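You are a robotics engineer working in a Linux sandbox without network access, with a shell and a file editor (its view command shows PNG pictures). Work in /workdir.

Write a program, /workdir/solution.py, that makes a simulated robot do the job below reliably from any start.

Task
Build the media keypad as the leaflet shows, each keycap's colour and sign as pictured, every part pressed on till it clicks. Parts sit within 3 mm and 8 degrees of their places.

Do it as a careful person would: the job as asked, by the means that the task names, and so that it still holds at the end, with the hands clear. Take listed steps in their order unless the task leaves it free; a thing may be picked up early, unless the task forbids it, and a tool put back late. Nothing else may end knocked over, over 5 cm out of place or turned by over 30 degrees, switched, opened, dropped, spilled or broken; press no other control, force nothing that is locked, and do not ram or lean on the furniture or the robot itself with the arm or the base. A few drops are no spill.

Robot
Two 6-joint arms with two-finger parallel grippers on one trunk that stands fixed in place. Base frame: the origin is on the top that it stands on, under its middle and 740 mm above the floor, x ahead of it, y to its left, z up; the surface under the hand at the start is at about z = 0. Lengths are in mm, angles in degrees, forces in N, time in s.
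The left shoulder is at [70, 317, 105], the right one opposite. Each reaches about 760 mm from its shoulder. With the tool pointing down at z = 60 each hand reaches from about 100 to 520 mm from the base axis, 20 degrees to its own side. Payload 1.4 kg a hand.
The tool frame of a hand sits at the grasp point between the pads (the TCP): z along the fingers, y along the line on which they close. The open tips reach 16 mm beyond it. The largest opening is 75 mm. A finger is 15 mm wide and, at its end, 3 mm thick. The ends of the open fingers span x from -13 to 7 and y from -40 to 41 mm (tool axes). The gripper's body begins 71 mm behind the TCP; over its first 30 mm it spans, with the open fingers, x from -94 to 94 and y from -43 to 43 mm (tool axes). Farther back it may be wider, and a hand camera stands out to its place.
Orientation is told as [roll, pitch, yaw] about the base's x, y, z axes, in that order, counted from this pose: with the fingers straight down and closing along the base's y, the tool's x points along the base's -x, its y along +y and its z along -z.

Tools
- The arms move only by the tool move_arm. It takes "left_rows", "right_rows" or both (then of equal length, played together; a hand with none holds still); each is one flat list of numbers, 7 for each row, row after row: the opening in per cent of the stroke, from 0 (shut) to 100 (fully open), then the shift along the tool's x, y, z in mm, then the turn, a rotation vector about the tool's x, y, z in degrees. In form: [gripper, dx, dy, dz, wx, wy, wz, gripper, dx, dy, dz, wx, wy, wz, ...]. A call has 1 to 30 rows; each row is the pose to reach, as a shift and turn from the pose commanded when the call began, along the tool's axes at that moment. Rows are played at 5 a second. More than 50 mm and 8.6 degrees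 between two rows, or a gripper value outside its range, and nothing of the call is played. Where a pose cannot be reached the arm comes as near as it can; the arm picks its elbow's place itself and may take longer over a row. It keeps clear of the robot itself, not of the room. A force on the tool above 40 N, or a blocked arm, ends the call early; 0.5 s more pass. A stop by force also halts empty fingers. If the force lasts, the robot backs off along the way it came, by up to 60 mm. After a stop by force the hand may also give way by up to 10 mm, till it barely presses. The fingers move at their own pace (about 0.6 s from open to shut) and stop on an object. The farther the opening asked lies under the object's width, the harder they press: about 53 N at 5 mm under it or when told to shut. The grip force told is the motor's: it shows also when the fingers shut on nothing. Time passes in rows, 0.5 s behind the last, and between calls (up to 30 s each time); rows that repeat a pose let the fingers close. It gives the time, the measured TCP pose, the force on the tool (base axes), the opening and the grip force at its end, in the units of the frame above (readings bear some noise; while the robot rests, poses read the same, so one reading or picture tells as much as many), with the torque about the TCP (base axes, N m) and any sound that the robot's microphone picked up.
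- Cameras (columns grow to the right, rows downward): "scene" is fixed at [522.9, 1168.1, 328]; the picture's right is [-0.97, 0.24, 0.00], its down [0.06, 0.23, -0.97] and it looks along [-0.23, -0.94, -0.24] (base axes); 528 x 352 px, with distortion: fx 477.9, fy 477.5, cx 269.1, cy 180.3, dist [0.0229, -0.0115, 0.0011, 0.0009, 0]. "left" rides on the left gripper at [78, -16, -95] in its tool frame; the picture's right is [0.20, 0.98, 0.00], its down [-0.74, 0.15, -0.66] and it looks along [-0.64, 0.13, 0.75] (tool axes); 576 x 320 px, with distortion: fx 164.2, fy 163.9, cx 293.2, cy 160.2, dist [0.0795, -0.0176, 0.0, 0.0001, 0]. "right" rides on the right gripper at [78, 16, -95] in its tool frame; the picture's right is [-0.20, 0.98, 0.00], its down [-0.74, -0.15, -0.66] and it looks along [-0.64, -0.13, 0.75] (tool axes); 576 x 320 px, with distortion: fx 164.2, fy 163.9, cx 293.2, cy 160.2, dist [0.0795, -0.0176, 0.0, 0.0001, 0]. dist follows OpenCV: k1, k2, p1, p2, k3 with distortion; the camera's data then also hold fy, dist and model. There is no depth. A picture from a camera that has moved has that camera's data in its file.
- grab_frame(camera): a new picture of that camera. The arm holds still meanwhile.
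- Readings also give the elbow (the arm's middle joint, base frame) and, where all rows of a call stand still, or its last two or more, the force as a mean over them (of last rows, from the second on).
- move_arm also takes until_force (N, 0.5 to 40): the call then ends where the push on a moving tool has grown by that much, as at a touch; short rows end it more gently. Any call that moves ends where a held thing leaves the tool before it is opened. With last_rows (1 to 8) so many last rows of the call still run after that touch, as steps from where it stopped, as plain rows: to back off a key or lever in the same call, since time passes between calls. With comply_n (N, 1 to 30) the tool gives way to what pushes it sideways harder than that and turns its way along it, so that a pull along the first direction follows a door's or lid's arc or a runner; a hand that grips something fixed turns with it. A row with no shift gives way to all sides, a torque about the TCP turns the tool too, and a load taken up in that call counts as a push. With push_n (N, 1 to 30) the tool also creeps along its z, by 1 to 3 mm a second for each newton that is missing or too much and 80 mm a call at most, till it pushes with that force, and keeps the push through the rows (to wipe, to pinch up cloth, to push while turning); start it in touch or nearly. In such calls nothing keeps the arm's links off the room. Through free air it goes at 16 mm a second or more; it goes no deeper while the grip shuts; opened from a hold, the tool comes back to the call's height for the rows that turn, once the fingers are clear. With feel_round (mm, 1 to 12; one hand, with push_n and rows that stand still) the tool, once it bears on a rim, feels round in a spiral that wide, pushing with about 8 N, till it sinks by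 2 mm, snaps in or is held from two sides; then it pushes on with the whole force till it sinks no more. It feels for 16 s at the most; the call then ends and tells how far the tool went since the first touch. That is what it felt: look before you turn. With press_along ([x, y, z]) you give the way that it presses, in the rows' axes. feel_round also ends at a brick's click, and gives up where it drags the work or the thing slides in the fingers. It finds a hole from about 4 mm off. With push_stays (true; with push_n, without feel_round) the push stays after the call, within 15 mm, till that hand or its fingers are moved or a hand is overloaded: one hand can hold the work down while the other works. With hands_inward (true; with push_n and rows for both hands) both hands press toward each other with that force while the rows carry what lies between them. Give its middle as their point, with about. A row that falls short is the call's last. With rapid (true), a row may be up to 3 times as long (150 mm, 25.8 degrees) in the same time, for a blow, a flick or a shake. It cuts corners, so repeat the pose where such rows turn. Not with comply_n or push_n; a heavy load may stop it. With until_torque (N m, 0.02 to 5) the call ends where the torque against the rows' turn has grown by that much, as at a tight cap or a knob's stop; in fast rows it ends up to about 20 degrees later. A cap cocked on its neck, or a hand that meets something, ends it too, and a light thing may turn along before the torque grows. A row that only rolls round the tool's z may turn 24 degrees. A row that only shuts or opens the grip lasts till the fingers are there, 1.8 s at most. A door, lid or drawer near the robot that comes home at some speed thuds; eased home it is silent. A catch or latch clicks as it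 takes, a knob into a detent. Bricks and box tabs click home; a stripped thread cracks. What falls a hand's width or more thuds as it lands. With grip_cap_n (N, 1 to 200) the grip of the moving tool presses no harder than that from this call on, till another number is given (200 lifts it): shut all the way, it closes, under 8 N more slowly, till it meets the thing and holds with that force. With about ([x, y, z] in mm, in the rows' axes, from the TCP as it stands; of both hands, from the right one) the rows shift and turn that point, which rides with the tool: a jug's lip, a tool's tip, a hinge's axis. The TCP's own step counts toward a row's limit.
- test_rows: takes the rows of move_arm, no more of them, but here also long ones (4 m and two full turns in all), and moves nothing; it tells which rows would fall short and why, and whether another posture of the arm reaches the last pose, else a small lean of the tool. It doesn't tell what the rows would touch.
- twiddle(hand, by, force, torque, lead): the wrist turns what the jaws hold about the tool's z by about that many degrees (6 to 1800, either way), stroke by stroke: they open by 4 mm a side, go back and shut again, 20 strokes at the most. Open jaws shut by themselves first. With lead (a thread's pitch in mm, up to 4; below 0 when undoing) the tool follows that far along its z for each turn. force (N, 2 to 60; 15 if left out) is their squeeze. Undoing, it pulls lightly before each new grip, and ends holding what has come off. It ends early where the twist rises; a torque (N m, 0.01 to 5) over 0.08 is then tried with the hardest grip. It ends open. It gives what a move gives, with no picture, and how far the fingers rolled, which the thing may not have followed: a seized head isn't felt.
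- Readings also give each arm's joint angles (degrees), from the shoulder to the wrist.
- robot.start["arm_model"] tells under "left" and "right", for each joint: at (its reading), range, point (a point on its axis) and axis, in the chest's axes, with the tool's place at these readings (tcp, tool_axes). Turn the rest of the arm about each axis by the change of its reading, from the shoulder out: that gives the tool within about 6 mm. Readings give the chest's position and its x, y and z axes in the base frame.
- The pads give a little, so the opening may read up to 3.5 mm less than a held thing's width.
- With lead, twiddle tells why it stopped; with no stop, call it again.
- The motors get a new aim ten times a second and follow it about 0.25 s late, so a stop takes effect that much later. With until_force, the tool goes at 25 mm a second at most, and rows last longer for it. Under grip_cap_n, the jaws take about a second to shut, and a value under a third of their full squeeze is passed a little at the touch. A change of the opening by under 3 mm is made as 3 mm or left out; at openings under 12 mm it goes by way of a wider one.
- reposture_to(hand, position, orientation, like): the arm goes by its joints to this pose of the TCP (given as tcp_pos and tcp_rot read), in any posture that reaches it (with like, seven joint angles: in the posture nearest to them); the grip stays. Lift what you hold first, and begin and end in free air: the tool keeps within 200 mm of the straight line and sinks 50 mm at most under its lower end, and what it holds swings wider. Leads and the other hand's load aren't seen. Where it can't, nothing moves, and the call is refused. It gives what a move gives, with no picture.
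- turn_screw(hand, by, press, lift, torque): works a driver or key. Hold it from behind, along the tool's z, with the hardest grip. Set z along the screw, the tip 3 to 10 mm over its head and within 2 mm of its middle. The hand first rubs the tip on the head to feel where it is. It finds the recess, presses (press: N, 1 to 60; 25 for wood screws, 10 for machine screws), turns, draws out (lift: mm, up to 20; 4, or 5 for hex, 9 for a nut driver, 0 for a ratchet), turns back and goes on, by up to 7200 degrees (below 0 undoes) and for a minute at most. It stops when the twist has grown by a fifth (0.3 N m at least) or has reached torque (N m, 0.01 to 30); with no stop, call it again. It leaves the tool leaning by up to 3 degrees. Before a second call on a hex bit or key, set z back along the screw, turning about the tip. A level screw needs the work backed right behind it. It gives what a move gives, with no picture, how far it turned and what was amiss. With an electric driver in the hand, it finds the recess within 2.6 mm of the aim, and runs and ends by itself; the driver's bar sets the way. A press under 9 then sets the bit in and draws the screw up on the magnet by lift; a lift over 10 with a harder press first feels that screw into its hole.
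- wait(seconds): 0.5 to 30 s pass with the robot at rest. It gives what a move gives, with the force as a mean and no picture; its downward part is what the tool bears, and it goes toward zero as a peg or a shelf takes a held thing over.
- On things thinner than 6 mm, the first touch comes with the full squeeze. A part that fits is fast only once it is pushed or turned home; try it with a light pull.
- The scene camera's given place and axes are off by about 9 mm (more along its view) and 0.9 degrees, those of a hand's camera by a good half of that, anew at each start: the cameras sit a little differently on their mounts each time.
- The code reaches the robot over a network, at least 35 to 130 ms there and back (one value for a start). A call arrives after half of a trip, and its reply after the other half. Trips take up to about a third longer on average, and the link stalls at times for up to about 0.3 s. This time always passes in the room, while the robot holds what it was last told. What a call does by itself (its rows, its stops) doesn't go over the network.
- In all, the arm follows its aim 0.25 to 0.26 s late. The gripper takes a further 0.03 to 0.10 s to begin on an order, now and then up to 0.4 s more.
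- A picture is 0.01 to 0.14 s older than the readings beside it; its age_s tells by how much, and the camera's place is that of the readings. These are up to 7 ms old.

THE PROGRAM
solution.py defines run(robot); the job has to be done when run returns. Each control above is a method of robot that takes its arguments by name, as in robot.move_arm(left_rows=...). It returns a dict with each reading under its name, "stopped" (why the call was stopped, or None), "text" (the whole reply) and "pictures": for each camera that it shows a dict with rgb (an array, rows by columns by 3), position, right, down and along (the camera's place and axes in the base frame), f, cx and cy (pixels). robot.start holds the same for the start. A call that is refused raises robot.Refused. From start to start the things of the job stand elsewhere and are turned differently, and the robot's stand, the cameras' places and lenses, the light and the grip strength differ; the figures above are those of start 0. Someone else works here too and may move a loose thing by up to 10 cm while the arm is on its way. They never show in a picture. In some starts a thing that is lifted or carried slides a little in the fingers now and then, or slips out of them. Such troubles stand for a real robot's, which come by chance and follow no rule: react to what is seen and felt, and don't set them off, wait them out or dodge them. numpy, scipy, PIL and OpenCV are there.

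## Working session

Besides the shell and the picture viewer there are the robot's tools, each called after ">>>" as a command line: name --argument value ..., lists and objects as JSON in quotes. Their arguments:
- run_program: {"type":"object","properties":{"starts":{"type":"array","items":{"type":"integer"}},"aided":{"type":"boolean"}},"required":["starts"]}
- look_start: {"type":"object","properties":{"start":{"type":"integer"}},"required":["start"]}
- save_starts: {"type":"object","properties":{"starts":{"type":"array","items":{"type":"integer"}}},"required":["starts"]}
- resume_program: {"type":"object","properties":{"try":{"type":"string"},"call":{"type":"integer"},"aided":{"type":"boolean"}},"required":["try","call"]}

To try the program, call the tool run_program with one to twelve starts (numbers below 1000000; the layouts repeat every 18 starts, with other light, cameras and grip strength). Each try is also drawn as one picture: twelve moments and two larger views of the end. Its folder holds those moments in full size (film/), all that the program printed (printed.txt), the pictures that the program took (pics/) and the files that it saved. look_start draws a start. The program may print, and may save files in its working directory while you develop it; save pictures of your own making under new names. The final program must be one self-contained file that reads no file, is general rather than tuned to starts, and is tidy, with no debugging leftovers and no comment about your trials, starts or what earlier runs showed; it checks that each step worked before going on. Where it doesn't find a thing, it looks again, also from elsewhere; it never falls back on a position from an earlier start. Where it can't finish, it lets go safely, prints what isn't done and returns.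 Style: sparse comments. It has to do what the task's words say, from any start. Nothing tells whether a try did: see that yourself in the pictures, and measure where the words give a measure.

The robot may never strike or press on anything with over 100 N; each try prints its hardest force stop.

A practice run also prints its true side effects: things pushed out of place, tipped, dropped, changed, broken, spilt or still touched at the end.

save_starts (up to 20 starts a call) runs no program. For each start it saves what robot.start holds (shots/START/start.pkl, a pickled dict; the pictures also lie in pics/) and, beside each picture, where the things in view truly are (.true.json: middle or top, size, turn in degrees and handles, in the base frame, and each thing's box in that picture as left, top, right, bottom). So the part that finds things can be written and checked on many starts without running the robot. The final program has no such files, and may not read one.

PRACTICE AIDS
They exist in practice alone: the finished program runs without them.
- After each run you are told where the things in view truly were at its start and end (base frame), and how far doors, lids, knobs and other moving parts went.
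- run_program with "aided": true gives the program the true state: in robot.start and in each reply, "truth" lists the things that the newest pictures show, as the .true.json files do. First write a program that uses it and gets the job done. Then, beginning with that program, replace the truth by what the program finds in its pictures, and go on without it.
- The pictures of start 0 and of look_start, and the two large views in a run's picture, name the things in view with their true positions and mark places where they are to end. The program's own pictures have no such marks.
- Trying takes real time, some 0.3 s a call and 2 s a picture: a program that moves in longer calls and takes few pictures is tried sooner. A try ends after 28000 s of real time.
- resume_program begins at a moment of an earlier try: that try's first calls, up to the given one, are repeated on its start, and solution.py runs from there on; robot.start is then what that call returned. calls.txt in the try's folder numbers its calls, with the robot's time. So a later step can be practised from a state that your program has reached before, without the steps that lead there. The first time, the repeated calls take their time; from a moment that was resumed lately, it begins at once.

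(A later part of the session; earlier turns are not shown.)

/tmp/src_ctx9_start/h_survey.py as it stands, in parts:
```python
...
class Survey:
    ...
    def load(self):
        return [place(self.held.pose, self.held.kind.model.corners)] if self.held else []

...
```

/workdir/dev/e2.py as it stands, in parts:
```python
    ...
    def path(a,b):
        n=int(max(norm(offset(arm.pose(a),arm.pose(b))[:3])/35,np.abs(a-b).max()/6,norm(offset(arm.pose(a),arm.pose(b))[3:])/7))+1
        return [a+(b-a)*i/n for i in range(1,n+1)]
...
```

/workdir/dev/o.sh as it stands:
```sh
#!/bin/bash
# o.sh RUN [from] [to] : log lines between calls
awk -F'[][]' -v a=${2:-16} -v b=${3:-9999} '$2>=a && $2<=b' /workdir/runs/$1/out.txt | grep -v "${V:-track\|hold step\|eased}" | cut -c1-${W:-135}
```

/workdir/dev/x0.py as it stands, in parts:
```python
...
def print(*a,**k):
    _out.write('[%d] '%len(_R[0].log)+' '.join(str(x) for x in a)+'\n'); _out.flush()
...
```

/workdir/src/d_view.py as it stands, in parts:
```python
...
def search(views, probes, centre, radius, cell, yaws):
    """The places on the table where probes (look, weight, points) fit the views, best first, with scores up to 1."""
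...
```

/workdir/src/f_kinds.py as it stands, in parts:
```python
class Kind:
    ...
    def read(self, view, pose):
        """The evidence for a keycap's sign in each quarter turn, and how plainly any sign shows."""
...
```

View /workdir/runs/032_start183/film.png

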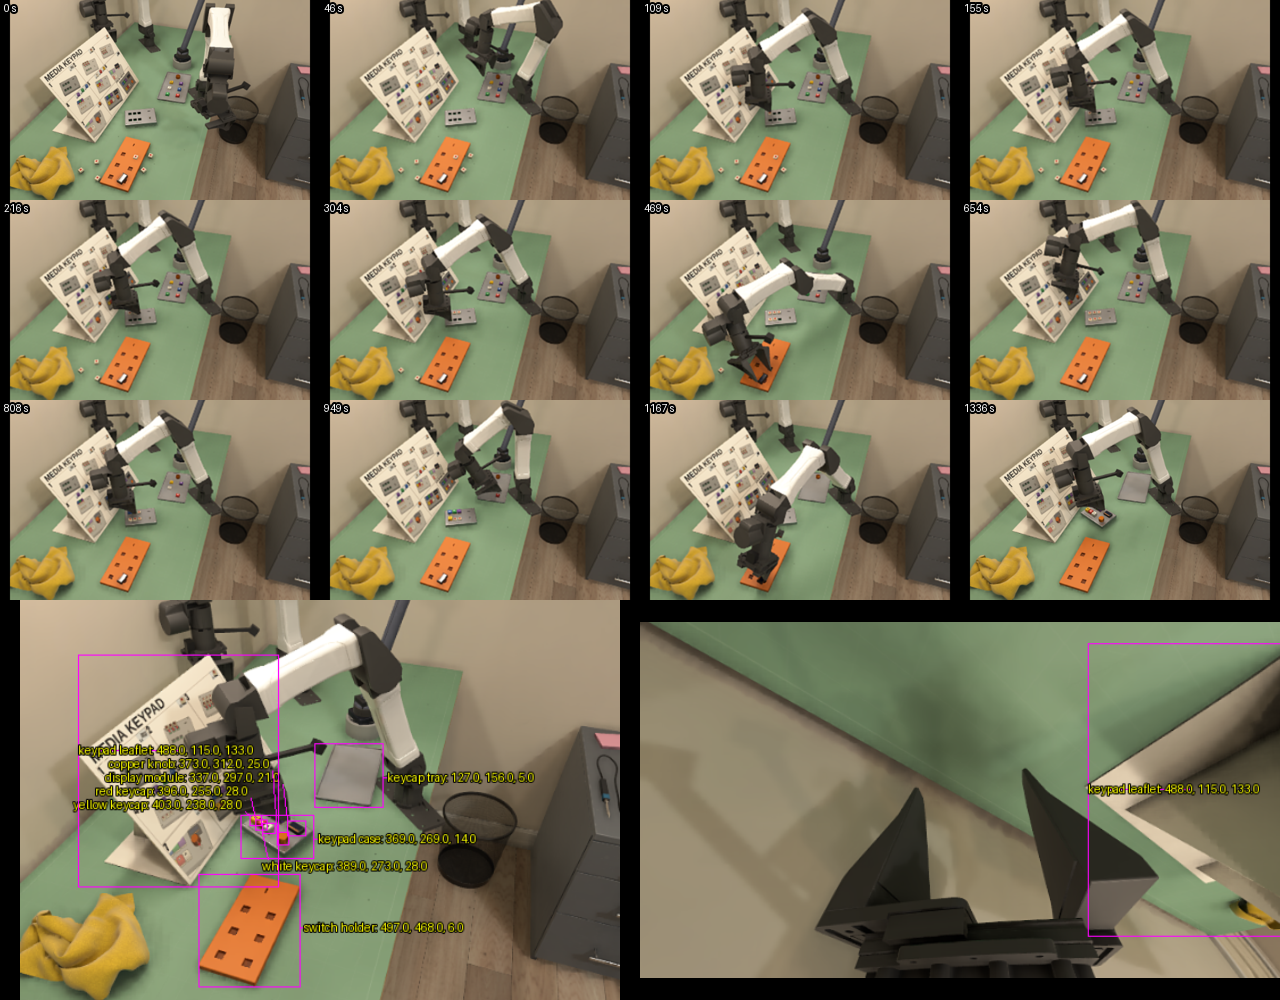

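```bash
cd /workdir && V="eased" W=170 dev/o.sh 032_start183 690 830; cat dev/t67.py; cat dev/calls.py
```

```text
[691]    track case [-0.1 -0.5 -0.0 0.0] mis 10
[691]    hold step [-0.2 0.1 0.0] [0.0 0.2 -0.1] at [0.1 0.7 17.4] w 17.0 sure True
[692]      settled part [-2.5 -0.3 12.0] t0 F-1
[693]      sink part [-0.3 0.2 0.4] t2 F3
[694]      sink part [-0.3 0.1 0.1] t2 F5
[695]      wiggled part [-0.2 -0.4 -0.6] t3 F8
[696]    !! None snap F [0.7 -0.0 15.4] w 17.0
[696]      push 20 part [-0.4 -0.4 -2.6] t3 F15
[698]   offer -0.0 snap
[700] == display t 1153 cpu 206
[704]    track holder [2.5 3.4 0.0 0.8] mis 5
[704]   examine [521.6 541.1 14.4] y32 t1 m0.54 fl(12.0, True) lean0 moved 2.3 displa[533 529 14] y32 t0;
[704]   grasp c8.1 p28 sk0 o29 cov62 drop 0.8 r519
[709]   feel 1.0 F7
[715]    hold step [-5.2 -0.1 2.9] [0.9 0.3 1.8] at [4.6 -0.3 18.8] w 18.9 sure False
[716]   put down at [322 484] tilt hand 27 part 1
[720]   feel 1.9 F7
[726]   examine [325.7 492.4 6.5] y34 t21 m0.57 fl(0, False) lean0 moved 10.1 displa[336 481 6] y33 t25;
[730]   examine [325.9 492.1 6.5] y34 t21 m0.66 fl(0, False) lean0 moved 0.3 displa[336 481 6] y33 t25;
[730]   grasp c0.7 p-14 sk0 o43 cov102 drop 4.6 r327
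[734]   feel 2.1 F6
[738]    hold step [-0.4 -0.0 -0.1] [0.0 -0.8 -0.1] at [0.5 -0.2 17.9] w 33.0 sure True
[741]    track case [-0.3 0.2 -1.2 -0.5] mis 15
[741]    hold step [-0.1 -0.1 0.2] [-0.0 0.2 -0.2] at [0.4 -0.3 18.1] w 33.0 sure True
[745]      settled part [-1.3 -10.0 10.5] t1 F0
[746]      sink part [-0.2 -9.5 6.8] t2 F4
[747]   touch off True [-0.4 0.1 0.6]
[749]    track case [0.5 0.3 0.0 0.1] mis 14
[749]    hold step [-0.1 -0.0 0.2] [0.0 -0.1 0.0] at [-0.1 -0.2 18.6] w 33.0 sure True
[752]      settled part [-1.0 -0.4 9.7] t1 F1
[753]      sink part [0.1 -0.8 5.3] t2 F5
[754]      wiggled part [0.1 -0.8 4.6] t2 F8
[755]      push 20 part [0.2 -0.8 1.4] t2 F15
[756]      push 30 part [2.5 0.0 -3.4] t3 F26
[758]   offer 5.1 
[761]    track case FAILED
[764] found case [364 278 114]
[764]    track case [-1.5 1.8 -1.0 -0.4] mis 13
[766]    track case [-0.1 2.2 0.5 -0.1] mis 14
[766]    hold step [0.1 0.2 0.3] [-0.1 0.7 0.1] at [0.1 0.0 18.7] w 33.0 sure True
[768]      settled part [0.1 -8.3 9.8] t0 F0
[769]      sink part [0.4 -7.1 6.1] t1 F4
[770]   touch off True [0.1 -0.0 -0.1]
[772]    track case [0.4 -0.4 0.0 -0.0] mis 15
[772]    hold step [0.1 0.1 0.2] [-0.1 0.7 -0.2] at [0.2 -0.1 18.6] w 33.0 sure True
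[780]      settled part [-0.1 0.2 8.5] t0 F0
[781]      sink part [0.1 -0.1 5.3] t1 F3
[782]      sink part [0.2 -0.2 5.2] t1 F4
[783]      wiggled part [0.0 0.1 2.9] t2 F8
[784]      push 20 part [-0.2 0.1 -0.0] t2 F16
[785]      push 30 part [0.6 1.9 -2.0] t1 F26
[791]   TUG True
[791]   offer 3.6 snap
[793] == knob t 1289 cpu 222
[797]   examine [74.9 106.3 11.9] y-2 t0 m0.73 fl(4.0, False) lean0 moved 1.6 copper[81 100 12] y-130 t0;
[798]   grasp c0.3 p0 sk0 o31 cov138 drop 3.6 r195
[801]   feel 3.5 F9
[805]    hold step [-0.9 0.4 -0.0] [0.0 -0.2 0.1] at [1.7 -0.1 20.3] w 20.5 sure True
[808]    track case [-0.1 -1.0 0.2 -0.1] mis 27
[808]    hold step [-0.3 -0.1 0.0] [-0.1 0.3 -0.1] at [1.5 -0.2 20.3] w 20.5 sure True
[811]   feel 0.4 F3
[812]   touch off True [-0.3 0.1 0.4]
[814]    track case [-0.1 -0.1 -0.0 -0.3] mis 22
[814]    hold step [-0.7 0.1 0.0] [0.1 0.3 0.0] at [0.8 0.1 20.8] w 20.5 sure True
[819]      settled part [0.5 -0.5 12.6] t1 F-1
[820]      sink part [0.6 1.2 0.2] t1 F1
[821]      sink part [0.6 1.2 -0.1] t2 F3
[822]    !! None snap F [1.4 0.1 14.0] w 20.8
[822]      push 20 part [0.3 0.2 -2.9] t2 F14
[824]   offer 0.1 snap
[827] The keypad is built.
import sys; import view as V, numpy as np
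run=sys.argv[1]; L=V.load(run)['log']
for c in map(int,sys.argv[3:]):
    n,k,o=L[c-1]
    print(c,n,o.get('left_tcp_pos'),[(t['name'],t['centre'],t['yaw'],t['tilt']) for t in o.get('truth',[]) if any(w in t['name'] for w in sys.argv[2].split(','))])
import sys; import view as V, numpy as np
np.set_printoptions(precision=1,suppress=True,linewidth=200)
L=V.load(sys.argv[1])['log']
for c in range(int(sys.argv[2]),int(sys.argv[3])+1):
    n,k,o=L[c-1]
    if n!='move_arm': print(c,n); continue
    r=np.array(k['left_rows']).reshape(-1,7)
    print(c,len(r),r[-1],{a:b for a,b in k.items() if a!='left_rows'} or '','pos',o['left_tcp_pos'],'q',np.array(o['left_joint angles'])[[0,1,3,4,5,6]],'F',o.get('left_mean force') or o['left_force'],o.get('stopped') or '',o.get('heard') or '')
```

```bash
cd /workdir/dev && python calls.py 032_start183 750 793; python t67.py 032_start183 case,display 749 761 764 772 786 788 789 790 791 808 814
```

```text
750 2 [ 0.  14.   7.  28.8 -1.8  0.1  0.2]  pos [328.8, 276.1, 48.0] q [ -1.8   0.8 120.9  54.5  93.5  74.7] F [0.5, 0.9, 0.9]  
751 1 [ 0.  -3.1 -3.5  1.   0.2 -0.5 -0.3]  pos [330.8, 277.8, 45.6] q [ -1.9   1.4 120.9  53.9  93.8  74.6] F [-0.7, 1.4, 0.2]  
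752 1 [ 0.   0.7  1.4  0.1 -0.3 -0.1  1.2]  pos [330.3, 278.2, 45.5] q [ -1.9   1.4 120.9  53.9  94.   74. ] F [0.5, 0.2, 0.7]  
753 6 [ 0.   2.5  2.6  9.9 -2.1  0.9 -0. ]  pos [329.8, 278.3, 40.8] q [ -1.8   2.6 120.8  53.9  94.2  74.1] F [-1.49, 1.19, 5.35]  
754 17 [ 0.   0.8  1.3  4.7 -1.   0.3  0.1]  pos [330.0, 278.4, 39.9] q [ -1.8   3.6 120.   54.6  94.1  73.5] F [-0.76, 1.46, 7.72]  
755 7 [0. 0. 0. 0. 0. 0. 0.] {'push_n': 20, 'press_along': [0.11299649568702684, -0.04002807487559835, 0.9927887716851983]} pos [329.9, 278.0, 36.7] q [ -1.8   3.8 120.6  53.8  94.1  73.5] F [-1.35, 1.85, 15.48]  
756 7 [0. 0. 0. 0. 0. 0. 0.] {'push_n': 30, 'press_along': [0.11297164770270389, -0.04017141152655324, 0.9927858099868772]} pos [327.6, 277.8, 31.8] q [ -1.8   4.  121.5  53.   94.   73.5] F [-3.05, 2.48, 26.29]  
757 3 [  0.   -2.    0.2 -26.2   0.    0.    0. ]  pos [329.7, 277.9, 36.3] q [ -1.8   3.4 121.   53.3  94.1  73.6] F [-2.41, 1.07, 10.82]  
758 3 [  0.   -1.   -0.3 -11.1   0.    0.    0. ]  pos [329.7, 277.6, 37.0] q [ -1.4   3.9 120.3  54.3  94.5  74. ] F [-2.13, 0.34, 1.69]  
759 4 [  0.   -1.7  -0.8 -14.2   1.   -0.3  -0.1]  pos [329.4, 277.9, 40.9] q [ -1.5   3.9 119.4  55.5  94.5  74.2] F [0.42, 0.55, -3.28]  
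760 4 [  0.  -12.1  -0.2 -28.7   3.    0.7  -0.8]  pos [324.1, 286.3, 63.9] q [ -4.1   1.3 116.8  60.6  93.3  72.1] F [-0.3, -0.5, -4.5]  
761 grab_frame
762 1 [  0.   -0.7   0.1 -12.2  -0.    0.    0. ]  pos [319.9, 286.6, 75.6] q [ -4.2   0.4 115.   64.   93.3  72. ] F [0.5, 0.0, -5.8]  
763 13 [  0.  -11.4 -56.   -7.6  12.3  -4.5  73.4]  pos [382.4, 286.3, 99.2] q [  0.5   8.1 101.   57.2  87.3   3.7] F [-1.7, 0.6, -0.6]  
764 grab_frame
765 5 [  0.   46.4  18.7  11.2  -5.1   5.1 -25.1]  pos [347.9, 297.1, 77.2] q [ -3.4   5.7 108.8  57.5  89.1  23.4] F [1.6, 0.3, -0.1]  
766 grab_frame
767 3 [ 0.   3.7  6.8 34.8 -0.9  0.8 -0.6]  pos [344.6, 301.1, 45.7] q [ -4.    6.9 114.8  50.6  89.7  23.7] F [-1.1, -0.8, 0.2]  
768 1 [ 0.  -3.4 -2.7 -0.4  0.6 -0.6  1.2]  pos [345.2, 301.1, 44.9] q [ -4.    7.2 114.8  50.4  89.6  23.3] F [0.3, -0.5, 0.5]  
769 5 [ 0.   3.7  1.   7.8 -0.7  1.9 -0.2]  pos [344.2, 301.0, 41.2] q [ -3.9   8.  114.8  50.4  89.6  23.3] F [-1.58, 0.01, 4.18]  
770 3 [  0.   -3.9  -1.8 -17.    0.5  -1.1   0. ]  pos [343.2, 301.1, 48.0] q [ -4.    7.9 113.2  52.7  89.6  23.3] F [-0.89, -0.3, -0.57]  
771 3 [  0.   -6.2  -0.6 -20.8   0.5  -1.2   0.1]  pos [347.0, 303.9, 67.5] q [ -4.4   6.8 109.9  56.2  89.6  22.9] F [-0.4, -0.4, -0.7]  
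772 grab_frame
773 3 [ 0.  19.3 -1.6 22.8 -0.2  0.2  0.3]  pos [337.1, 294.5, 47.8] q [ -2.9   5.5 115.9  51.2  89.6  24.3] F [0.9, 0.4, 0.8]  
774 1 [ 0.  -0.4  2.1  5.4 -0.4 -0.   0. ]  pos [336.9, 296.4, 43.6] q [ -3.    5.5 116.9  50.   90.   24.3] F [1.1, -0.1, 1.1]  
775 1 [ 0.  -4.1 -2.4 -4.5  0.8 -1.1 -0.7]  pos [338.4, 296.0, 44.4] q [ -2.9   5.4 116.8  49.8  90.   24.5] F [2.5, 0.4, -1.3]  
776 1 [ 0.   1.9 -0.3  1.5  0.3  0.8  1.4]  pos [338.7, 296.2, 44.8] q [ -2.9   5.3 116.8  49.7  89.9  23.5] F [-1.7, 0.0, -0.8]  
777 1 [ 0.   1.1  0.2 -0.6 -0.4  0.2 -1.2]  pos [339.0, 295.5, 44.8] q [ -2.9   5.3 116.8  49.7  89.9  24.5] F [-0.4, 0.5, -0.5]  
778 1 [ 0.   1.3  0.8 -0.2 -0.2  0.2  0.3]  pos [336.3, 295.3, 45.0] q [ -2.8   5.3 116.8  50.3  90.   24.5] F [-1.7, -0.3, -0.2]  
779 1 [ 0.  -3.  -1.5  0.4  0.3 -0.8  0.1]  pos [338.6, 295.6, 45.1] q [ -2.9   5.3 116.8  49.7  89.9  24.2] F [-0.2, 0.3, 0.2]  
780 1 [ 0.   2.2  1.3  3.3 -0.4  1.   0.3]  pos [337.8, 296.3, 43.6] q [ -3.    5.6 116.8  49.8  89.9  23.9] F [-1.7, -0.4, 0.0]  
781 5 [ 0.   3.3  1.8  8.5 -0.8  1.9 -0.3]  pos [338.3, 296.6, 40.3] q [ -3.    6.7 116.4  50.   90.   24.1] F [-1.44, -0.06, 2.51]  
782 3 [ 0.   0.7  0.3  2.  -0.2  0.4 -0. ]  pos [338.3, 296.7, 40.1] q [ -3.    6.9 116.3  50.1  90.   24.1] F [-1.3, 0.24, 4.21]  
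783 18 [ 0.   2.1  1.   6.  -0.6  1.3 -0. ]  pos [338.4, 295.8, 37.7] q [ -2.8   8.  115.6  50.6  90.   23.7] F [-1.06, 0.82, 7.6]  
784 7 [0. 0. 0. 0. 0. 0. 0.] {'push_n': 20, 'press_along': [0.0861281965245796, -0.019249698466066906, 0.9960980789422235]} pos [338.5, 295.6, 34.8] q [ -2.8   8.1 116.2  49.9  90.   24. ] F [-0.87, 1.36, 16.3]  
785 7 [0. 0. 0. 0. 0. 0. 0.] {'push_n': 30, 'press_along': [0.08645125369376788, -0.01822748977373722, 0.9960893229782778]} pos [336.4, 295.5, 32.8] q [ -2.8   7.7 117.1  49.2  90.   24. ] F [-1.85, 1.51, 25.91]  
786 3 [  0.   -2.6  -1.2 -25.9   0.    0.    0. ]  pos [338.2, 295.7, 35.2] q [ -2.8   7.7 116.5  49.5  90.   24. ] F [-2.94, 0.89, 9.99]  
787 3 [  0.   -1.1  -0.5 -10.1   0.    0.    0. ]  pos [338.6, 295.6, 35.9] q [ -2.8   8.1 115.9  50.3  90.   24. ] F [-3.01, 0.75, 2.98]  
788 grab_frame
789 5 [  0.   -2.3  -1.1 -17.3   0.4  -0.9   0. ]  pos [338.8, 295.8, 41.7] q [ -2.9   8.1 114.6  52.   90.   24.2] F [-0.67, -0.04, -3.52]  
790 grab_frame
791 4 [ 0.   5.7  2.6 13.5 -0.6  1.4 -0. ]  pos [338.2, 295.6, 36.6] q [ -2.8   8.7 115.1  51.2  90.   24.4] F [-0.16, 0.33, 0.44]  
792 3 [60.  -2.8 -0.3 -4.   0.2 -0.7 -0. ]  pos [334.6, 295.5, 37.2] q [ -2.8   8.7 115.1  52.1  90.   24.4] F [-0.44, -0.05, 0.07]  
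793 3 [ 60.   -5.   -2.3 -33.7   0.4  -0.9   0. ]  pos [335.4, 295.4, 66.7] q [ -2.9   7.1 109.9  59.1  90.   24.4] F [-0.4, -1.6, -1.3]  
749 grab_frame None [('keypad case', [367.0, 286.0, 14.0], 161.0, 0), ('display module', [328.0, 285.0, 51.0], 162.0, 5)]
761 grab_frame None [('keypad case', [359.0, 292.0, 29.0], 160.0, 14), ('display module', [318.0, 286.0, 46.0], 161.0, 6)]
764 grab_frame None [('keypad case', [370.0, 270.0, 14.0], 112.0, 0), ('display module', [384.0, 288.0, 83.0], 88.0, 1)]
772 grab_frame None [('keypad case', [370.0, 270.0, 14.0], 112.0, 0), ('display module', [345.0, 304.0, 51.0], 112.0, 5)]
786 move_arm [338.2, 295.7, 35.2] [('keypad case', [370.0, 269.0, 14.0], 112.0, 0), ('display module', [338.0, 297.0, 20.0], 112.0, 5)]
788 grab_frame None [('keypad case', [370.0, 269.0, 14.0], 112.0, 0), ('display module', [338.0, 297.0, 20.0], 112.0, 6)]
789 move_arm [338.8, 295.8, 41.7] [('keypad case', [370.0, 269.0, 17.0], 112.0, 3), ('display module', [338.0, 297.0, 25.0], 112.0, 6)]
790 grab_frame None [('keypad case', [370.0, 269.0, 17.0], 112.0, 3), ('display module', [338.0, 297.0, 25.0], 112.0, 6)]
791 move_arm [338.2, 295.6, 36.6] [('keypad case', [370.0, 269.0, 14.0], 112.0, 0), ('display module', [337.0, 297.0, 21.0], 112.0, 7)]
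808 grab_frame None [('keypad case', [369.0, 269.0, 14.0], 112.0, 0), ('display module', [337.0, 297.0, 21.0], 112.0, 5)]
814 grab_frame None [('keypad case', [369.0, 269.0, 14.0], 112.0, 0), ('display module', [337.0, 297.0, 21.0], 112.0, 5)]
```

```bash
cd /workdir && for r in 157 158 177 181 182; do echo "--- $r"; awk '/== display/{p=1} /== knob/{p=0} p' runs/032_start$r/out.txt | grep -v "track\|hold step\|eased" | awk '/touch off/{p=1} p' | cut -c1-110; done
```

```text
--- 157
[819]   touch off True [0.3 -0.1 -0.4]
[830]      unsettled part [1.0 -0.2 10.4] t0 F-0
[831]      sink part [0.5 -1.5 6.4] t1 F5
[832]      wiggled part [0.9 -2.2 6.2] t2 F7
[832]   offer 6.4 
[837]      settled part [0.2 0.5 9.4] t0 F0
[838]      sink part [-0.1 0.4 5.5] t1 F4
[839]      wiggled part [0.8 -0.9 4.6] t2 F7
[840]    !! None snap F [1.0 3.7 14.2] w 33.0
[840]      push 20 part [1.9 -0.6 -1.4] t2 F14
[843]   offer 4.8 snap
--- 158
[658]   touch off True [0.6 -0.1 -0.9]
[662]      settled part [0.5 0.9 9.4] t0 F1
[663]      sink part [0.4 0.6 5.8] t1 F1
[664]      sink part [0.5 0.0 4.8] t1 F6
[665]      wiggled part [1.3 -0.5 3.9] t2 F7
[666]      push 20 part [2.1 0.7 0.7] t2 F15
[667]      push 30 part [1.0 -1.1 -2.8] t3 F24
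[674]   TUG True
[674]   offer 4.2 snap
--- 177
[615]   touch off True [-0.1 0.0 0.1]
[623]      settled part [0.8 -0.0 8.9] t0 F0
[624]      sink part [-1.1 -0.0 6.5] t1 F3
[625]      sink part [-0.9 0.0 6.3] t1 F4
[626]      wiggled part [-0.9 -0.6 6.1] t2 F8
[626]   offer 6.8 
[637]      settled part [1.0 -0.0 9.5] t0 F-1
[638]      sink part [0.2 -0.2 5.9] t1 F2
[639]      sink part [0.2 -0.2 5.4] t1 F4
[640]      wiggled part [0.2 0.5 4.1] t2 F7
[641]    !! None snap F [1.9 -0.4 14.3] w 18.8
[641]      push 20 part [0.3 0.7 -1.7] t2 F14
[643]   offer 4.8 snap
--- 181
[642]   touch off True [-0.3 0.1 0.5]
[652]      settled part [-0.2 -1.0 10.5] t1 F0
[653]      sink part [0.1 0.8 4.9] t0 F7
[654]      wiggled part [0.5 0.3 4.1] t1 F7
[655]    !! None snap F [-1.2 0.4 14.9] w 32.9
[655]      push 20 part [0.5 0.8 -1.7] t1 F15
[657]   offer 4.8 snap
--- 182
[619]   touch off True [-0.9 0.2 1.4]
[623]      settled part [0.3 0.7 9.7] t0 F0
[624]      sink part [0.1 0.4 6.5] t1 F3
[625]      sink part [0.2 0.4 6.2] t1 F4
[626]      wiggled part [0.5 0.6 4.5] t2 F7
[627]    !! None snap F [2.8 1.6 14.1] w 33.0
[627]      push 20 part [2.2 1.0 -1.2] t2 F14
[630]   offer 4.8 snap
```

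```bash
cd /workdir && cat src/f_kinds.py && sed -n 60,137p src/b_models.py
```

```text
class Kind:
    """A sort of part. Its rests are (roll, pitch, how far off it still falls into that rest), the upright one first."""

    def __init__(self, name, model, looks, rests, core, tips, fold=1, foot=0.0, home=0, never=None, enough=0.3):
        self.name, self.model, self.fold, self.foot, self.never, self.enough = name, model, fold, foot, never, enough
        self.upper = Model([piece for piece in model.pieces if piece.high[2] > 0])
        self.low, self.high = model.corners.min(0), model.corners.max(0)
        self.middle, self.radius = (self.low + self.high) / 2, norm(self.high - self.low) / 2
        self.rests, self.home = [spin(roll, pitch, 0) for roll, pitch, _ in rests], spin(home, 0, 0)[2, :3]
        self.basins = [((spin(roll, pitch, 0) @ spin(0, 0, a))[2, :3], span)
                       for roll, pitch, span in rests for a in range(0, 360, 360 // fold) if span]
        self.core, self.tips, self.marks = core, tips, model.pieces[2:] if name.endswith("keycap") else []
        disc, ring = circle(9, 8, n=6), circle(9, 2 * self.radius + 10)
        self.probes = [(look, weight * sign, points) for look, weight in looks.items()
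                       for sign, points in ((1, disc), (-1, ring))]

    def bottom(self, pose):
        return place(pose, self.model.corners)[:, 2].min()

    def centre(self, pose):
        return place(pose, self.middle)

    def sighted(self, pose, eye, spot, floor, sunk=False):
        """The pose shifted to lie on a floor, on the line of sight to a spot."""
        height = floor + self.centre(pose)[2] - (pose[2, 3] if sunk else self.bottom(pose))
        return shift(*eye + (spot - eye) * (height - eye[2]) / (spot[2] - eye[2]) - self.centre(pose)) @ pose

    def settled(self, pose):
        """The pose it falls into when let go on the table, and a doubt that is under 1 where that is sure."""
        doubt, up = min(((angle(pose[2, :3], up) / span, up) for up, span in self.basins), key=lambda basin: basin[0])
        pose = nudge(pose, np.r_[0, 0, 0, swing(pose[:3, :3] @ up, Z)])
        return shift(0, 0, -self.bottom(pose)) @ pose, doubt

    def read(self, view, pose):
        """The evidence for a keycap's sign in each quarter turn, and how plainly any sign shows."""
        y, x = np.nonzero(view.outline([Piece([oblong(self.high[2], 10.5)], "mask")], pose) * view.valid)
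        eye = inverse(pose) @ view.pose
        if len(x) < 12 or eye[2, 3] < 0.25 * norm(eye[:3, 3]):
            return np.zeros(4), 0.5
        taps = np.array([(*tap, 0) for tap in itertools.product(np.arange(-1.2, 1.3, 0.4), repeat=2)])
        weights = np.exp(-np.square(taps).sum(1))
        rays = (view.lens.rays[y, x, None] + taps / view.lens.f) @ eye[:3, :3].T
        spots = (eye[:3, 3] + rays * (self.high[2] - eye[2, 3]) / rays[..., 2:])[..., :2]
        slopes = np.linalg.qr(np.c_[np.ones(len(x)), spots.mean(1)])[0]
        plain = np.eye(len(x)) - slopes @ slopes.T
        bright = view.rgb[y, x].mean(1)
        seen = plain @ bright * (-1 if self.marks[0].paints[0] == "ink" else 1)
        slips = np.array(list(itertools.product(np.arange(-1.5, 1.6, 0.3), repeat=2)))
        cells, matches = np.clip(np.int32((spots + slips[:, None, None]) * 10 + 120), 0, 239), []
        for quarter in range(4):
            sign = np.zeros((240, 240), np.uint8)
            for mark in self.marks:
                cv2.fillConvexPoly(sign, np.int32(place(spin(0, 0, 90 * quarter), mark.points)[:, :2] * 10 + 120), 1)
            drawn = sign[cells[..., 1], cells[..., 0]] @ weights @ plain
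            matches.append(max((drawn @ seen / (np.linalg.norm(drawn, axis=1) * norm(seen) + 1e-6)).max(), 0))
        contrast = seen.std() / bright.mean()
        return -np.log(1.01 - np.square(matches)), float(ramp(max(matches), 0.55, 0.75) * ramp(contrast, 0.03, 0.08))


SWITCH = Kind("switch", switch_model(), {"red": 1, "grey": 1, "other": 1}, [(0, 0, 32), (79, 0, 14), (113, 0, 14)],
              core=(15.6, 15.6, 2.8), tips=0.2, fold=4, foot=6.2)
CAPS = [Kind(colour + " keycap", cap_model(colour), {colour: 1},
             [(0, 0, 48), (108, 0, 12), (-108, 0, 12), (0, 108, 12), (0, -108, 12), (180, 0, 30)],
             core=(18, 18, 4.4), tips=2.0, never="red" if colour == "white" else None, enough=0.25)
        for colour in SIGNS]
DISPLAY = Kind("display", display_model(), {"black": 1, "other": 0.5},
               [(0, 0, 0), (24, 0, 43), (90, 0, 20), (-90, 0, 20), (-59, 0, 0), (180, 0, 25), (0, 90, 12), (0, -90, 12)],
               core=(34, 20, 9.8), tips=3.0, foot=6.6, home=15, enough=0.25)
KNOB = Kind("knob", knob_model(), {"copper": 1}, [(0, 0, 45), (90, 0, 18), (180, 0, 30)],
            core=(22, 22, 13.3), tips=4.0, fold=24, enough=0.62)
KINDS = [SWITCH, *CAPS, DISPLAY, KNOB]


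class Site:
    """A part's place in the case, with heights above it: where the part catches, below which it is surely inside,
    above which it has surely missed, where it meets the rim, where it clears its neighbours, and where it is aimed."""

    def __init__(self, name, kind, at, seat, heights, fine):
        self.name, self.kind, self.pose, self.at, self.fine = name, kind, shift(*at, seat), at, fine
        self.catch, self.inside, self.doubt, self.entry, self.clear, self.watch = heights
        self.pieces = [piece.moved(self.pose) for piece in kind.upper.pieces]
        self.bare = (at[0], at[1] - math.copysign(9, at[1]), kind.foot) if kind.foot else (54, -36, 0) if kind is KNOB else (38, 12, 0)

    def holds(self, part, case):
        """Whether a part that was seen stands upright in this place."""
        seat = case @ self.pose
        pose = self.kind.sighted(part.pose, part.eye, part.centre, seat[2, 3] + 0.8, True)
        step = offset(pose, seat)
        return norm(step[:2]) < 2.8 and pose[2, 2] > 0.98 and abs(wrap(step[5], 360 / self.kind.fold)) < 10


SITES = [Site(f"switch {i + 1}", SWITCH, at, 0.0, (1.7, 3.4, 3.4, 6.2, 8.7, 10.7), 0.6) for i, at in enumerate(HOLES)]
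SITES += [Site(kind.name, kind, at, 6.6, (1.0, 1.9, 5.5, 3.7, 11.5, 13.5), 0.8) for kind, at in zip(CAPS, HOLES)]
SITES += [Site("display", DISPLAY, SLOT_BODY, 0.0, (5.0, 3.4, 6.1, 6.6, 9.5, 33), 0.45),
          Site("knob", KNOB, SHAFT, 1.0, (1.0, 5.3, 8.5, 10.2, 13, 15), 0.8)]


class Part:
    """A loose part, where it is thought to lie."""

    def __init__(self, kind, pose):
        self.kind, self.merit, self.votes = kind, 1.0, np.zeros(4)
        self.lay(pose)

    def lay(self, pose):
        self.pose, self.centre, self.block = pose, self.kind.centre(pose), prism(place(pose, self.kind.model.corners))

    def refine(self):
        return self


class Sighting(Part):
    """A part as one view shows it: the best of all the ways it could lie at a spot."""

    def __init__(self, kind, view, spot, floors, tumbled):
        self.kind, self.view, self.eye, self.leans, self.merit = kind, view, view.pose[:3, 3], False, 0
        self.refined = False
        self.rests, self.votes = kind.rests if tumbled or kind.foot else kind.rests[:1], np.zeros(4)
        self.ground = ["table"] + ["orange"] * (kind is not KNOB)
        self.ground += ["tray"] * any(height in (TRAY_FLOOR, CASE_HEIGHT) for height, _ in floors)
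        self.around = spot + np.array(circle(-7, 2 * kind.radius + 10) + circle(9, 2 * kind.radius + 10))
        self.spot, self.patches = spot, {floor: Patch(view, self.model(floor), self.around, 1, self.ground) for floor in floors}
        trials = self.tried(self.rests[:1], 15)
        if self.merit < max(0.5, kind.enough):
            self.tried(self.rests[1:], 30, trials)

    def tried(self, rests, step, trials=()):
        """Slides the part over the picture in each way of lying, and takes the best."""
        kind, view, spot, trials = self.kind, self.view, self.spot, list(trials)
        reach = int(view.lens.f * 0.6 * kind.radius / norm(spot - self.eye)) + 1
        for (floor, patch), rest in itertools.product(self.patches.items(), rests):
            span = 360 // kind.fold if abs(rest[2, 2]) > 0.999 else 360
            for yaw in range(0, span, step) if rest[2, 2] > 0.999 or not floor[1] else ():
                pose = kind.sighted(spin(0, 0, yaw) @ rest, self.eye, spot, *floor)
                score, slid = patch.slide(pose, reach)
                pose = kind.sighted(pose, self.eye, view.beneath(view.pixels(spot) + slid, spot[2]), *floor)
                trials.append((score, pose, floor))
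        trials.sort(key=lambda trial: -trial[0])
        if trials:
            self.take(*trials[0][1:])
        return trials

    def model(self, floor):
        return self.kind.upper if floor[1] else self.kind.model

    def take(self, pose, floor):
        kind = self.kind
        self.lay(pose)
        self.floor, self.merit = floor, self.patches[floor].merit(pose)
        if kind.never:
            top = place(pose, circle(kind.high[2], 4))
            self.merit -= float(self.view.sample(self.view.looks[kind.never], top[None]).mean())

    def fit(self, pose, floor, tilt, plan):
        guess = self.kind.sighted(pose, self.eye, self.kind.centre(pose), *floor)
        fit = Fit(self.model(floor), [self.view], guess, (8, 8, 0.2 + tilt / 20, tilt, tilt, 30), plan,
                  around=self.around, ground=self.ground)
        fit.floor = floor
        fit.cost += 0.1 * fit.area * (fit.pose[2, 2] < 0.8) - 0.5 * fit.patches[0].slide(fit.pose, 0)[0]
        return fit

    def refine(self):
        """Fits the likeliest different poses closely, at rest and leaning."""
        if self.refined:
            return self
        self.refined = True
        trials, chosen = self.tried(self.rests, 15), []
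        for upright in (True, False):
            group = []
            for _, pose, floor in trials:
                if len(group) < 6 and (pose[2, 2] > 0.8) == upright and all(
                        floor != other or norm(offset(pose, near)[3:]) > 25 for near, other in group):
                    group.append((pose, floor))
            chosen += group
        fits = sorted((self.fit(*trial, 1, ((1, 8),)) for trial in chosen), key=lambda fit: fit.cost)
        resting = fits[0]
        for _ in range(2):
            fits = [self.fit(fit.pose, fit.floor, 15, ((1, 6),)) for fit in fits[:4]]
        leaning = min(fits, key=lambda fit: fit.cost)
        self.leans = (leaning.cost < resting.cost - 0.12 * resting.area - 8
                      and angle(leaning.pose[2, :3], resting.pose[2, :3]) > 7)
        fit = leaning if self.leans else resting
        self.take(fit.pose, fit.floor)
        if self.kind.marks:
            votes, plainness = self.kind.read(self.view, fit.pose)
            self.votes, self.merit = np.roll(votes, -votes.argmax()), self.merit * plainness
            self.lay(fit.pose @ spin(0, 0, 90 * votes.argmax()))
        return self
def circle(z, width, at=(0, 0), n=12):
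    turns = np.arange(n) * 2 * math.pi / n
    return [(at[0] + width / 2 * math.cos(a), at[1] + width / 2 * math.sin(a), z) for a in turns]


CASE_HEIGHT, HOLDER_HEIGHT, TRAY_FLOOR = 16.8, 12.0, 4.0
HOLES = [(-23 + 19 * i, y) for y in (19.05, -19.05) for i in (-1, 0, 1)]
SLOT, SLOT_BODY, SHAFT = (38.0, 25.0), (38.0, 20.0), (38.0, -19.5)
SOCKETS = [(-25.5 + 48 * i, y) for y in (24, -24) for i in (-1, 0, 1)]
SIGNS = {"blue": (180, "skip"), "green": (0, "plain"), "purple": (0, "skip"),
         "yellow": (-90, "plain"), "red": (90, "eject"), "white": (90, "plain")}


def switch_model():
    return Model([Piece([oblong(-6.2, 10.5), oblong(-4.4, 13.5), oblong(0, 13.5)], "black"),
                  Piece([oblong(0, 15.6), oblong(2.8, 15.6), oblong(6.4, 12.5)], "cream"),
                  Piece([oblong(6.4, 6.4), oblong(6.67, 6.4)], "stem"),
                  Piece([oblong(6.67, 4.1, 1.24), oblong(10, 4.1, 1.24)], "stem"),
                  Piece([oblong(6.67, 1.24, 4.1), oblong(10, 1.24, 4.1)], "stem")])


def cap_model(colour):
    direction, sign = SIGNS[colour]
    width, length, at, bar = {"plain": (7.7, 6.0, 0, None), "skip": (7.05, 4.4, -0.37, (1.65, 3.0)),
                              "eject": (7.5, 4.7, 1.87, (1.84, -2.34))}[sign]
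    rings = [[(at + length / 2, 0, 0), (at - length / 2, width / 2, 0), (at - length / 2, -width / 2, 0)]]
    rings += [oblong(0, bar[0], width, (bar[1], 0))] if bar else []
    ink = "ink" if colour in ("white", "yellow") else "chalk"
    marks = [Piece([place(shift(0, 0, 9.92) @ spin(0, 0, direction), ring)], ink) for ring in rings]
    socket = Piece([oblong(-0.02, 4.2)[::-1]], "ink")
    return Model([Piece([oblong(0, 18), oblong(4.4, 18), oblong(9.9, 15.05)], colour), socket] + marks)


def display_model():
    return Model([Piece([oblong(0, 34, 20), oblong(9.8, 34, 20), oblong(10.4, 32.8, 18.8)], "black"),
                  Piece([oblong(10.42, 28.5, 11.7, (0, 2.5))], "glass"),
                  Piece([oblong(10.4, 28, 2.1, (0, -7)), oblong(10.8, 28, 2.1, (0, -7))], "stripe"),
                  Piece([oblong(z, 10.8 - less, 2.4 - less, (0, 4.9)) for z, less in ((-6.6, 0.8), (-5.1, 0), (0, 0))],
                        "plug")])


def knob_model():
    return Model([Piece([circle(0, 22, n=16), circle(13.3, 22, n=16), circle(14.8, 19.6, n=16)], "copper"),
                  Piece([circle(-0.02, 7)[::-1]], "ink")])


def case_model(extra=()):
    """The plate's openings only: its glossy rim shows no steady edge."""
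    pieces = [Piece([oblong(-1, 140, 100)], "mask"), Piece([oblong(-0.5, 116, 66, (0, 3))], "plate"),
              Piece([oblong(0.01, 11.2, 2.8, SLOT)], "black"),
              Piece([circle(0, 13, SHAFT), circle(14, 9, SHAFT)], "mask")]
    return Model(pieces + [Piece([oblong(0.01, 13.5, at=at)], "hole") for at in HOLES] + list(extra))


def holder_model():
    pieces = [Piece([oblong(-14, 212, 108), oblong(-6, 204, 100)], "mask"),
              Piece([oblong(-6, 204, 100), oblong(0, 204, 100)], "side", top="top"),
              Piece([oblong(0.01, 11.2, 2.8, (72, 5.1))], "black")]
    return Model(pieces + [Piece([oblong(0.01, 14, at=at)], "hole") for at in SOCKETS])


FINGER = np.array([(-52, -64, 8, 3.3, 24.9, 3.8), (-25, -41.2, 8.45, 1.36, 12.8, 2.26),
                   (-5, -22, 6.9, 0.26, 6.9, 0.34), (16, -4.2, 7.9, 0, 2.77, 0)])


def finger_pieces(width, paint="finger", more=0.0):
    """Both fingers in the hand's frame, as wedges from the root to the tip."""
    sections = FINGER.copy()
    sections[-1, 0] += more
    pieces = []
    for side in (1, -1):
        rings = [[(x, side * (width / 2 + y), z) for x, y in (
            (front + more, outer + more), (back - more, rear + 1 + more), (back - more, rear - more),
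            (front + more, inner - more))][::side] for z, back, front, inner, outer, rear in sections]
        pieces += [Piece(pair, paint) for pair in zip(rings, rings[1:])]
    return pieces + [Piece([oblong(-90, 20, 130 + width, (10, 0)), oblong(-50, 20, 130 + width, (10, 0))], "mask")]
```

```bash
cd /workdir/dev && cat > t71.py <<'E'
import sys,glob,re,os; import view as V, numpy as np
for d in sorted(glob.glob('../runs/02[3-9]_*')+glob.glob('../runs/03*')):
    run=os.path.basename(d)
    try: txt=open(d+'/out.txt').read().split('\n')
    except: continue
    if not any('== display' in l for l in txt): continue
    L=V.load(run)['log']
    def tr(c):
        for n,k,o in L[:c][::-1]:
            if n=='grab_frame':
                for t in o.get('truth',[]):
                    if 'display' in t['name']: return t
        return {}
    on=False; out=[]; ex=''
    for l in txt:
        if '== display' in l: on=True
        if '== knob' in l: on=False
        if not on or not l.startswith('['): continue
        c=int(l[1:l.index(']')])
        m=re.search(r'examine \[.*?\] y(-?\d+) t(\d+).*displa\[.*?\] y(-?\d+) t(\d+)',l)
        if m: ex='est t%s true t%s'%(m[2],m[4])
        m=re.search(r'grasp c\S+ p(-?\d+)',l)
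        if m: ex+=' p'+m[1]
        m=re.search(r' w (\S+) sure',l)
        if m: w=m[1]
        m=re.search(r'settled part (\[.*?\]) t(\d)',l)
        if m: c0=c
        if 'snap F' in l: out.append('SNAP')
        if 'offer' in l: out.append('(tilt %s, %s)'%(tr(c0).get('tilt'),l.split('offer')[1].strip()))
    e=tr(len(L))
    print(run,ex,'w',w,' '.join(out),'END',e.get('centre',[0,0,0])[2],e.get('tilt'))
E
python t71.py
```

```text
023_start108 est t26 true t25 p14 w 33.0 SNAP END 20.0 2
023_start120 est t27 true t28 p-7 w 33.0 SNAP END 19.0 1
024_start128 est t24 true t25 p0 w 32.8  END 6.0 25
024_start130 est t29 true t28 p14 w 32.8 SNAP END 20.0 2
024_start135 est t0 true t0 p14 w 19.1 SNAP END 20.0 2
024_start136 est t23 true t25 p-14 w 33.0 SNAP END 20.0 3
024_start143 est t25 true t25 p14 w 33.1 SNAP END 19.0 1
029_start145 est t25 true t25 p-14 w 33.0 SNAP (tilt 1, 0.0 snap) END 19.0 1
029_start146 est t25 true t25 p14 w 33.0 SNAP (tilt 3, 0.0 snap) END 20.0 4
029_start148 est t26 true t23 p21 w 32.8 SNAP (tilt 3, 0.0 snap) END 20.0 1
030_start147 est t23 true t25 p-14 w 32.9 SNAP (tilt 2, 0.0 snap) END 20.0 3
030_start149 est t24 true t25 p-14 w 33.0 SNAP (tilt 2, 0.0 snap) END 20.0 3
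030_start150 est t90 true t90 p-34 w 33.0  END 10.0 90
030_start155  p28 w 32.9 SNAP (tilt 4, 0.0 snap) END 20.0 4
030_start160 est t2 true t0 p0 w 32.9 (tilt 4, 6.6) (tilt 2, 6.5) (tilt 3, 6.3) (tilt 3, 6.4) SNAP (tilt 2, 0.0 snap) END 19.0 2
031_start150 est t24 true t25 p14 w 33.0 SNAP (tilt 2, 4.6 snap) END 20.0 3
031_start151 est t25 true t25 p-14 w 33.1 (tilt 0, 4.9 snap) END 21.0 3
031_start162 est t26 true t25 p14 w 33.0 (tilt 4, 6.4) SNAP (tilt 5, 4.9 snap) END 20.0 4
031_start170 est t23 true t25 p-14 w 33.0 SNAP (tilt 1, 3.7 snap) END 20.0 2
031_start171 est t1 true t0 p14 w 18.9 SNAP (tilt 1, 3.9 snap) END 20.0 4
031_start172 est t23 true t25 p-14 w 32.8 SNAP (tilt 2, 3.9 snap) END 20.0 2
031_start174 est t27 true t28 p0 w 33.1 SNAP (tilt 2, 3.2 snap) END 19.0 2
031_start177 est t25 true t25 p0 w 18.8 SNAP (tilt 0, 4.4 snap) END 19.0 1
031_start179 est t26 true t25 p21 w 33.0 SNAP (tilt 2, 4.7 snap) END 19.0 2
032_start157 est t27 true t25 p14 w 33.0 (tilt 3, 6.4) SNAP (tilt 4, 4.8 snap) END 20.0 3
032_start158 est t27 true t25 p14 w 33.0 (tilt 4, 4.2 snap) END 21.0 5
032_start177 est t26 true t25 p0 w 18.8 (tilt 1, 6.8) SNAP (tilt 1, 4.8 snap) END 19.0 1
032_start181 est t25 true t25 p-14 w 32.9 SNAP (tilt 1, 4.8 snap) END 19.0 0
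032_start182 est t23 true t25 p14 w 33.0 SNAP (tilt 2, 4.8 snap) END 20.0 3
032_start183 est t21 true t25 p-14 w 33.0 (tilt 5, 5.1) (tilt 5, 3.6 snap) END 21.0 5
```

```bash
cd /workdir && V="eased" W=150 dev/o.sh 032_start183 625 698; cd dev; python - <<'E'
import view as V
L=V.load('032_start183')['log']
print([t for t in L[813][2]['truth'] if 'displ' in t['name']])
E
```

```text
[625] == white keycap t 1035 cpu 192
[630]   examine [155.4 167.4 9.1] y-125 t2 m0.45 fl(4.0, False) lean0 moved 80.6 
[635]   examine [154.5 168.1 8.9] y-130 t0 m0.39 fl(4.0, False) lean0 moved 1.2 white [162 160 9] y-130 t0;
[636]   grasp c1.1 p0 sk0 o27 cov20 drop 1.1 r161
[640]   feel 1.8 F5
[646]    hold step [-1.8 -0.5 0.1] [-0.1 0.2 0.4] at [-0.3 -0.8 17.2] w 17.0 sure True
[649]    track case [1.3 0.6 -0.2 -0.2] mis 5
[649]    hold step [0.6 0.7 -0.0] [0.4 0.4 -0.5] at [0.3 -0.1 17.1] w 17.0 sure True
[654]   touch off True [-0.2 0.0 0.3]
[656]    track case [-0.5 -0.6 -0.0 0.4] mis 10
[656]    hold step [-0.2 0.6 -0.0] [0.2 0.2 0.1] at [-0.1 0.5 17.4] w 17.0 sure True
[657]      settled part [-1.3 -0.6 12.0] t0 F-1
[658]      sink part [1.3 0.2 2.7] t2 F4
[659]      wiggled part [1.2 0.2 2.4] t3 F7
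[660]      push 20 part [1.2 0.2 1.2] t3 F16
[661]      push 30 part [3.0 0.8 -1.0] t3 F26
[664]   offer 2.9 
[667]    track case [0.1 -0.4 -0.0 -0.2] mis 11
[667]    hold step [-0.6 0.7 -0.0] [0.3 0.1 0.1] at [-0.4 0.6 17.4] w 17.0 sure True
[670]      settled part [-1.9 -1.0 11.7] t0 F1
[671]      sink part [1.0 -0.1 2.9] t2 F3
[672]      wiggled part [1.2 -1.5 2.3] t3 F9
[673]      push 20 part [1.1 -1.2 1.4] t3 F16
[674]      push 30 part [2.7 -0.3 -1.2] t2 F25
[677]   offer 3.1 
[680]    track case [0.3 0.5 -0.0 0.1] mis 10
[680]    hold step [0.8 -0.0 -0.0] [-0.1 0.5 0.3] at [0.3 0.6 17.4] w 17.0 sure True
[681]      settled part [-0.6 -0.7 11.7] t0 F0
[682]      sink part [1.7 -0.1 2.5] t1 F4
[683]      wiggled part [1.7 -0.3 2.3] t2 F9
[684]      push 20 part [1.8 -0.2 1.4] t2 F17
[685]      push 30 part [3.3 0.4 -0.7] t2 F25
[688]   offer 3.1 
[691]    track case [-0.1 -0.5 -0.0 0.0] mis 10
[691]    hold step [-0.2 0.1 0.0] [0.0 0.2 -0.1] at [0.1 0.7 17.4] w 17.0 sure True
[692]      settled part [-2.5 -0.3 12.0] t0 F-1
[693]      sink part [-0.3 0.2 0.4] t2 F3
[694]      sink part [-0.3 0.1 0.1] t2 F5
[695]      wiggled part [-0.2 -0.4 -0.6] t3 F8
[696]    !! None snap F [0.7 -0.0 15.4] w 17.0
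[696]      push 20 part [-0.4 -0.4 -2.6] t3 F15
[698]   offer -0.0 snap
[{'name': 'display module', 'centre': [337.0, 297.0, 21.0], 'size': [34.0, 20.0, 17.0], 'yaw': 112.0, 'tilt': 5, 'foot_top_z': [11.0, 31.0]}]
```

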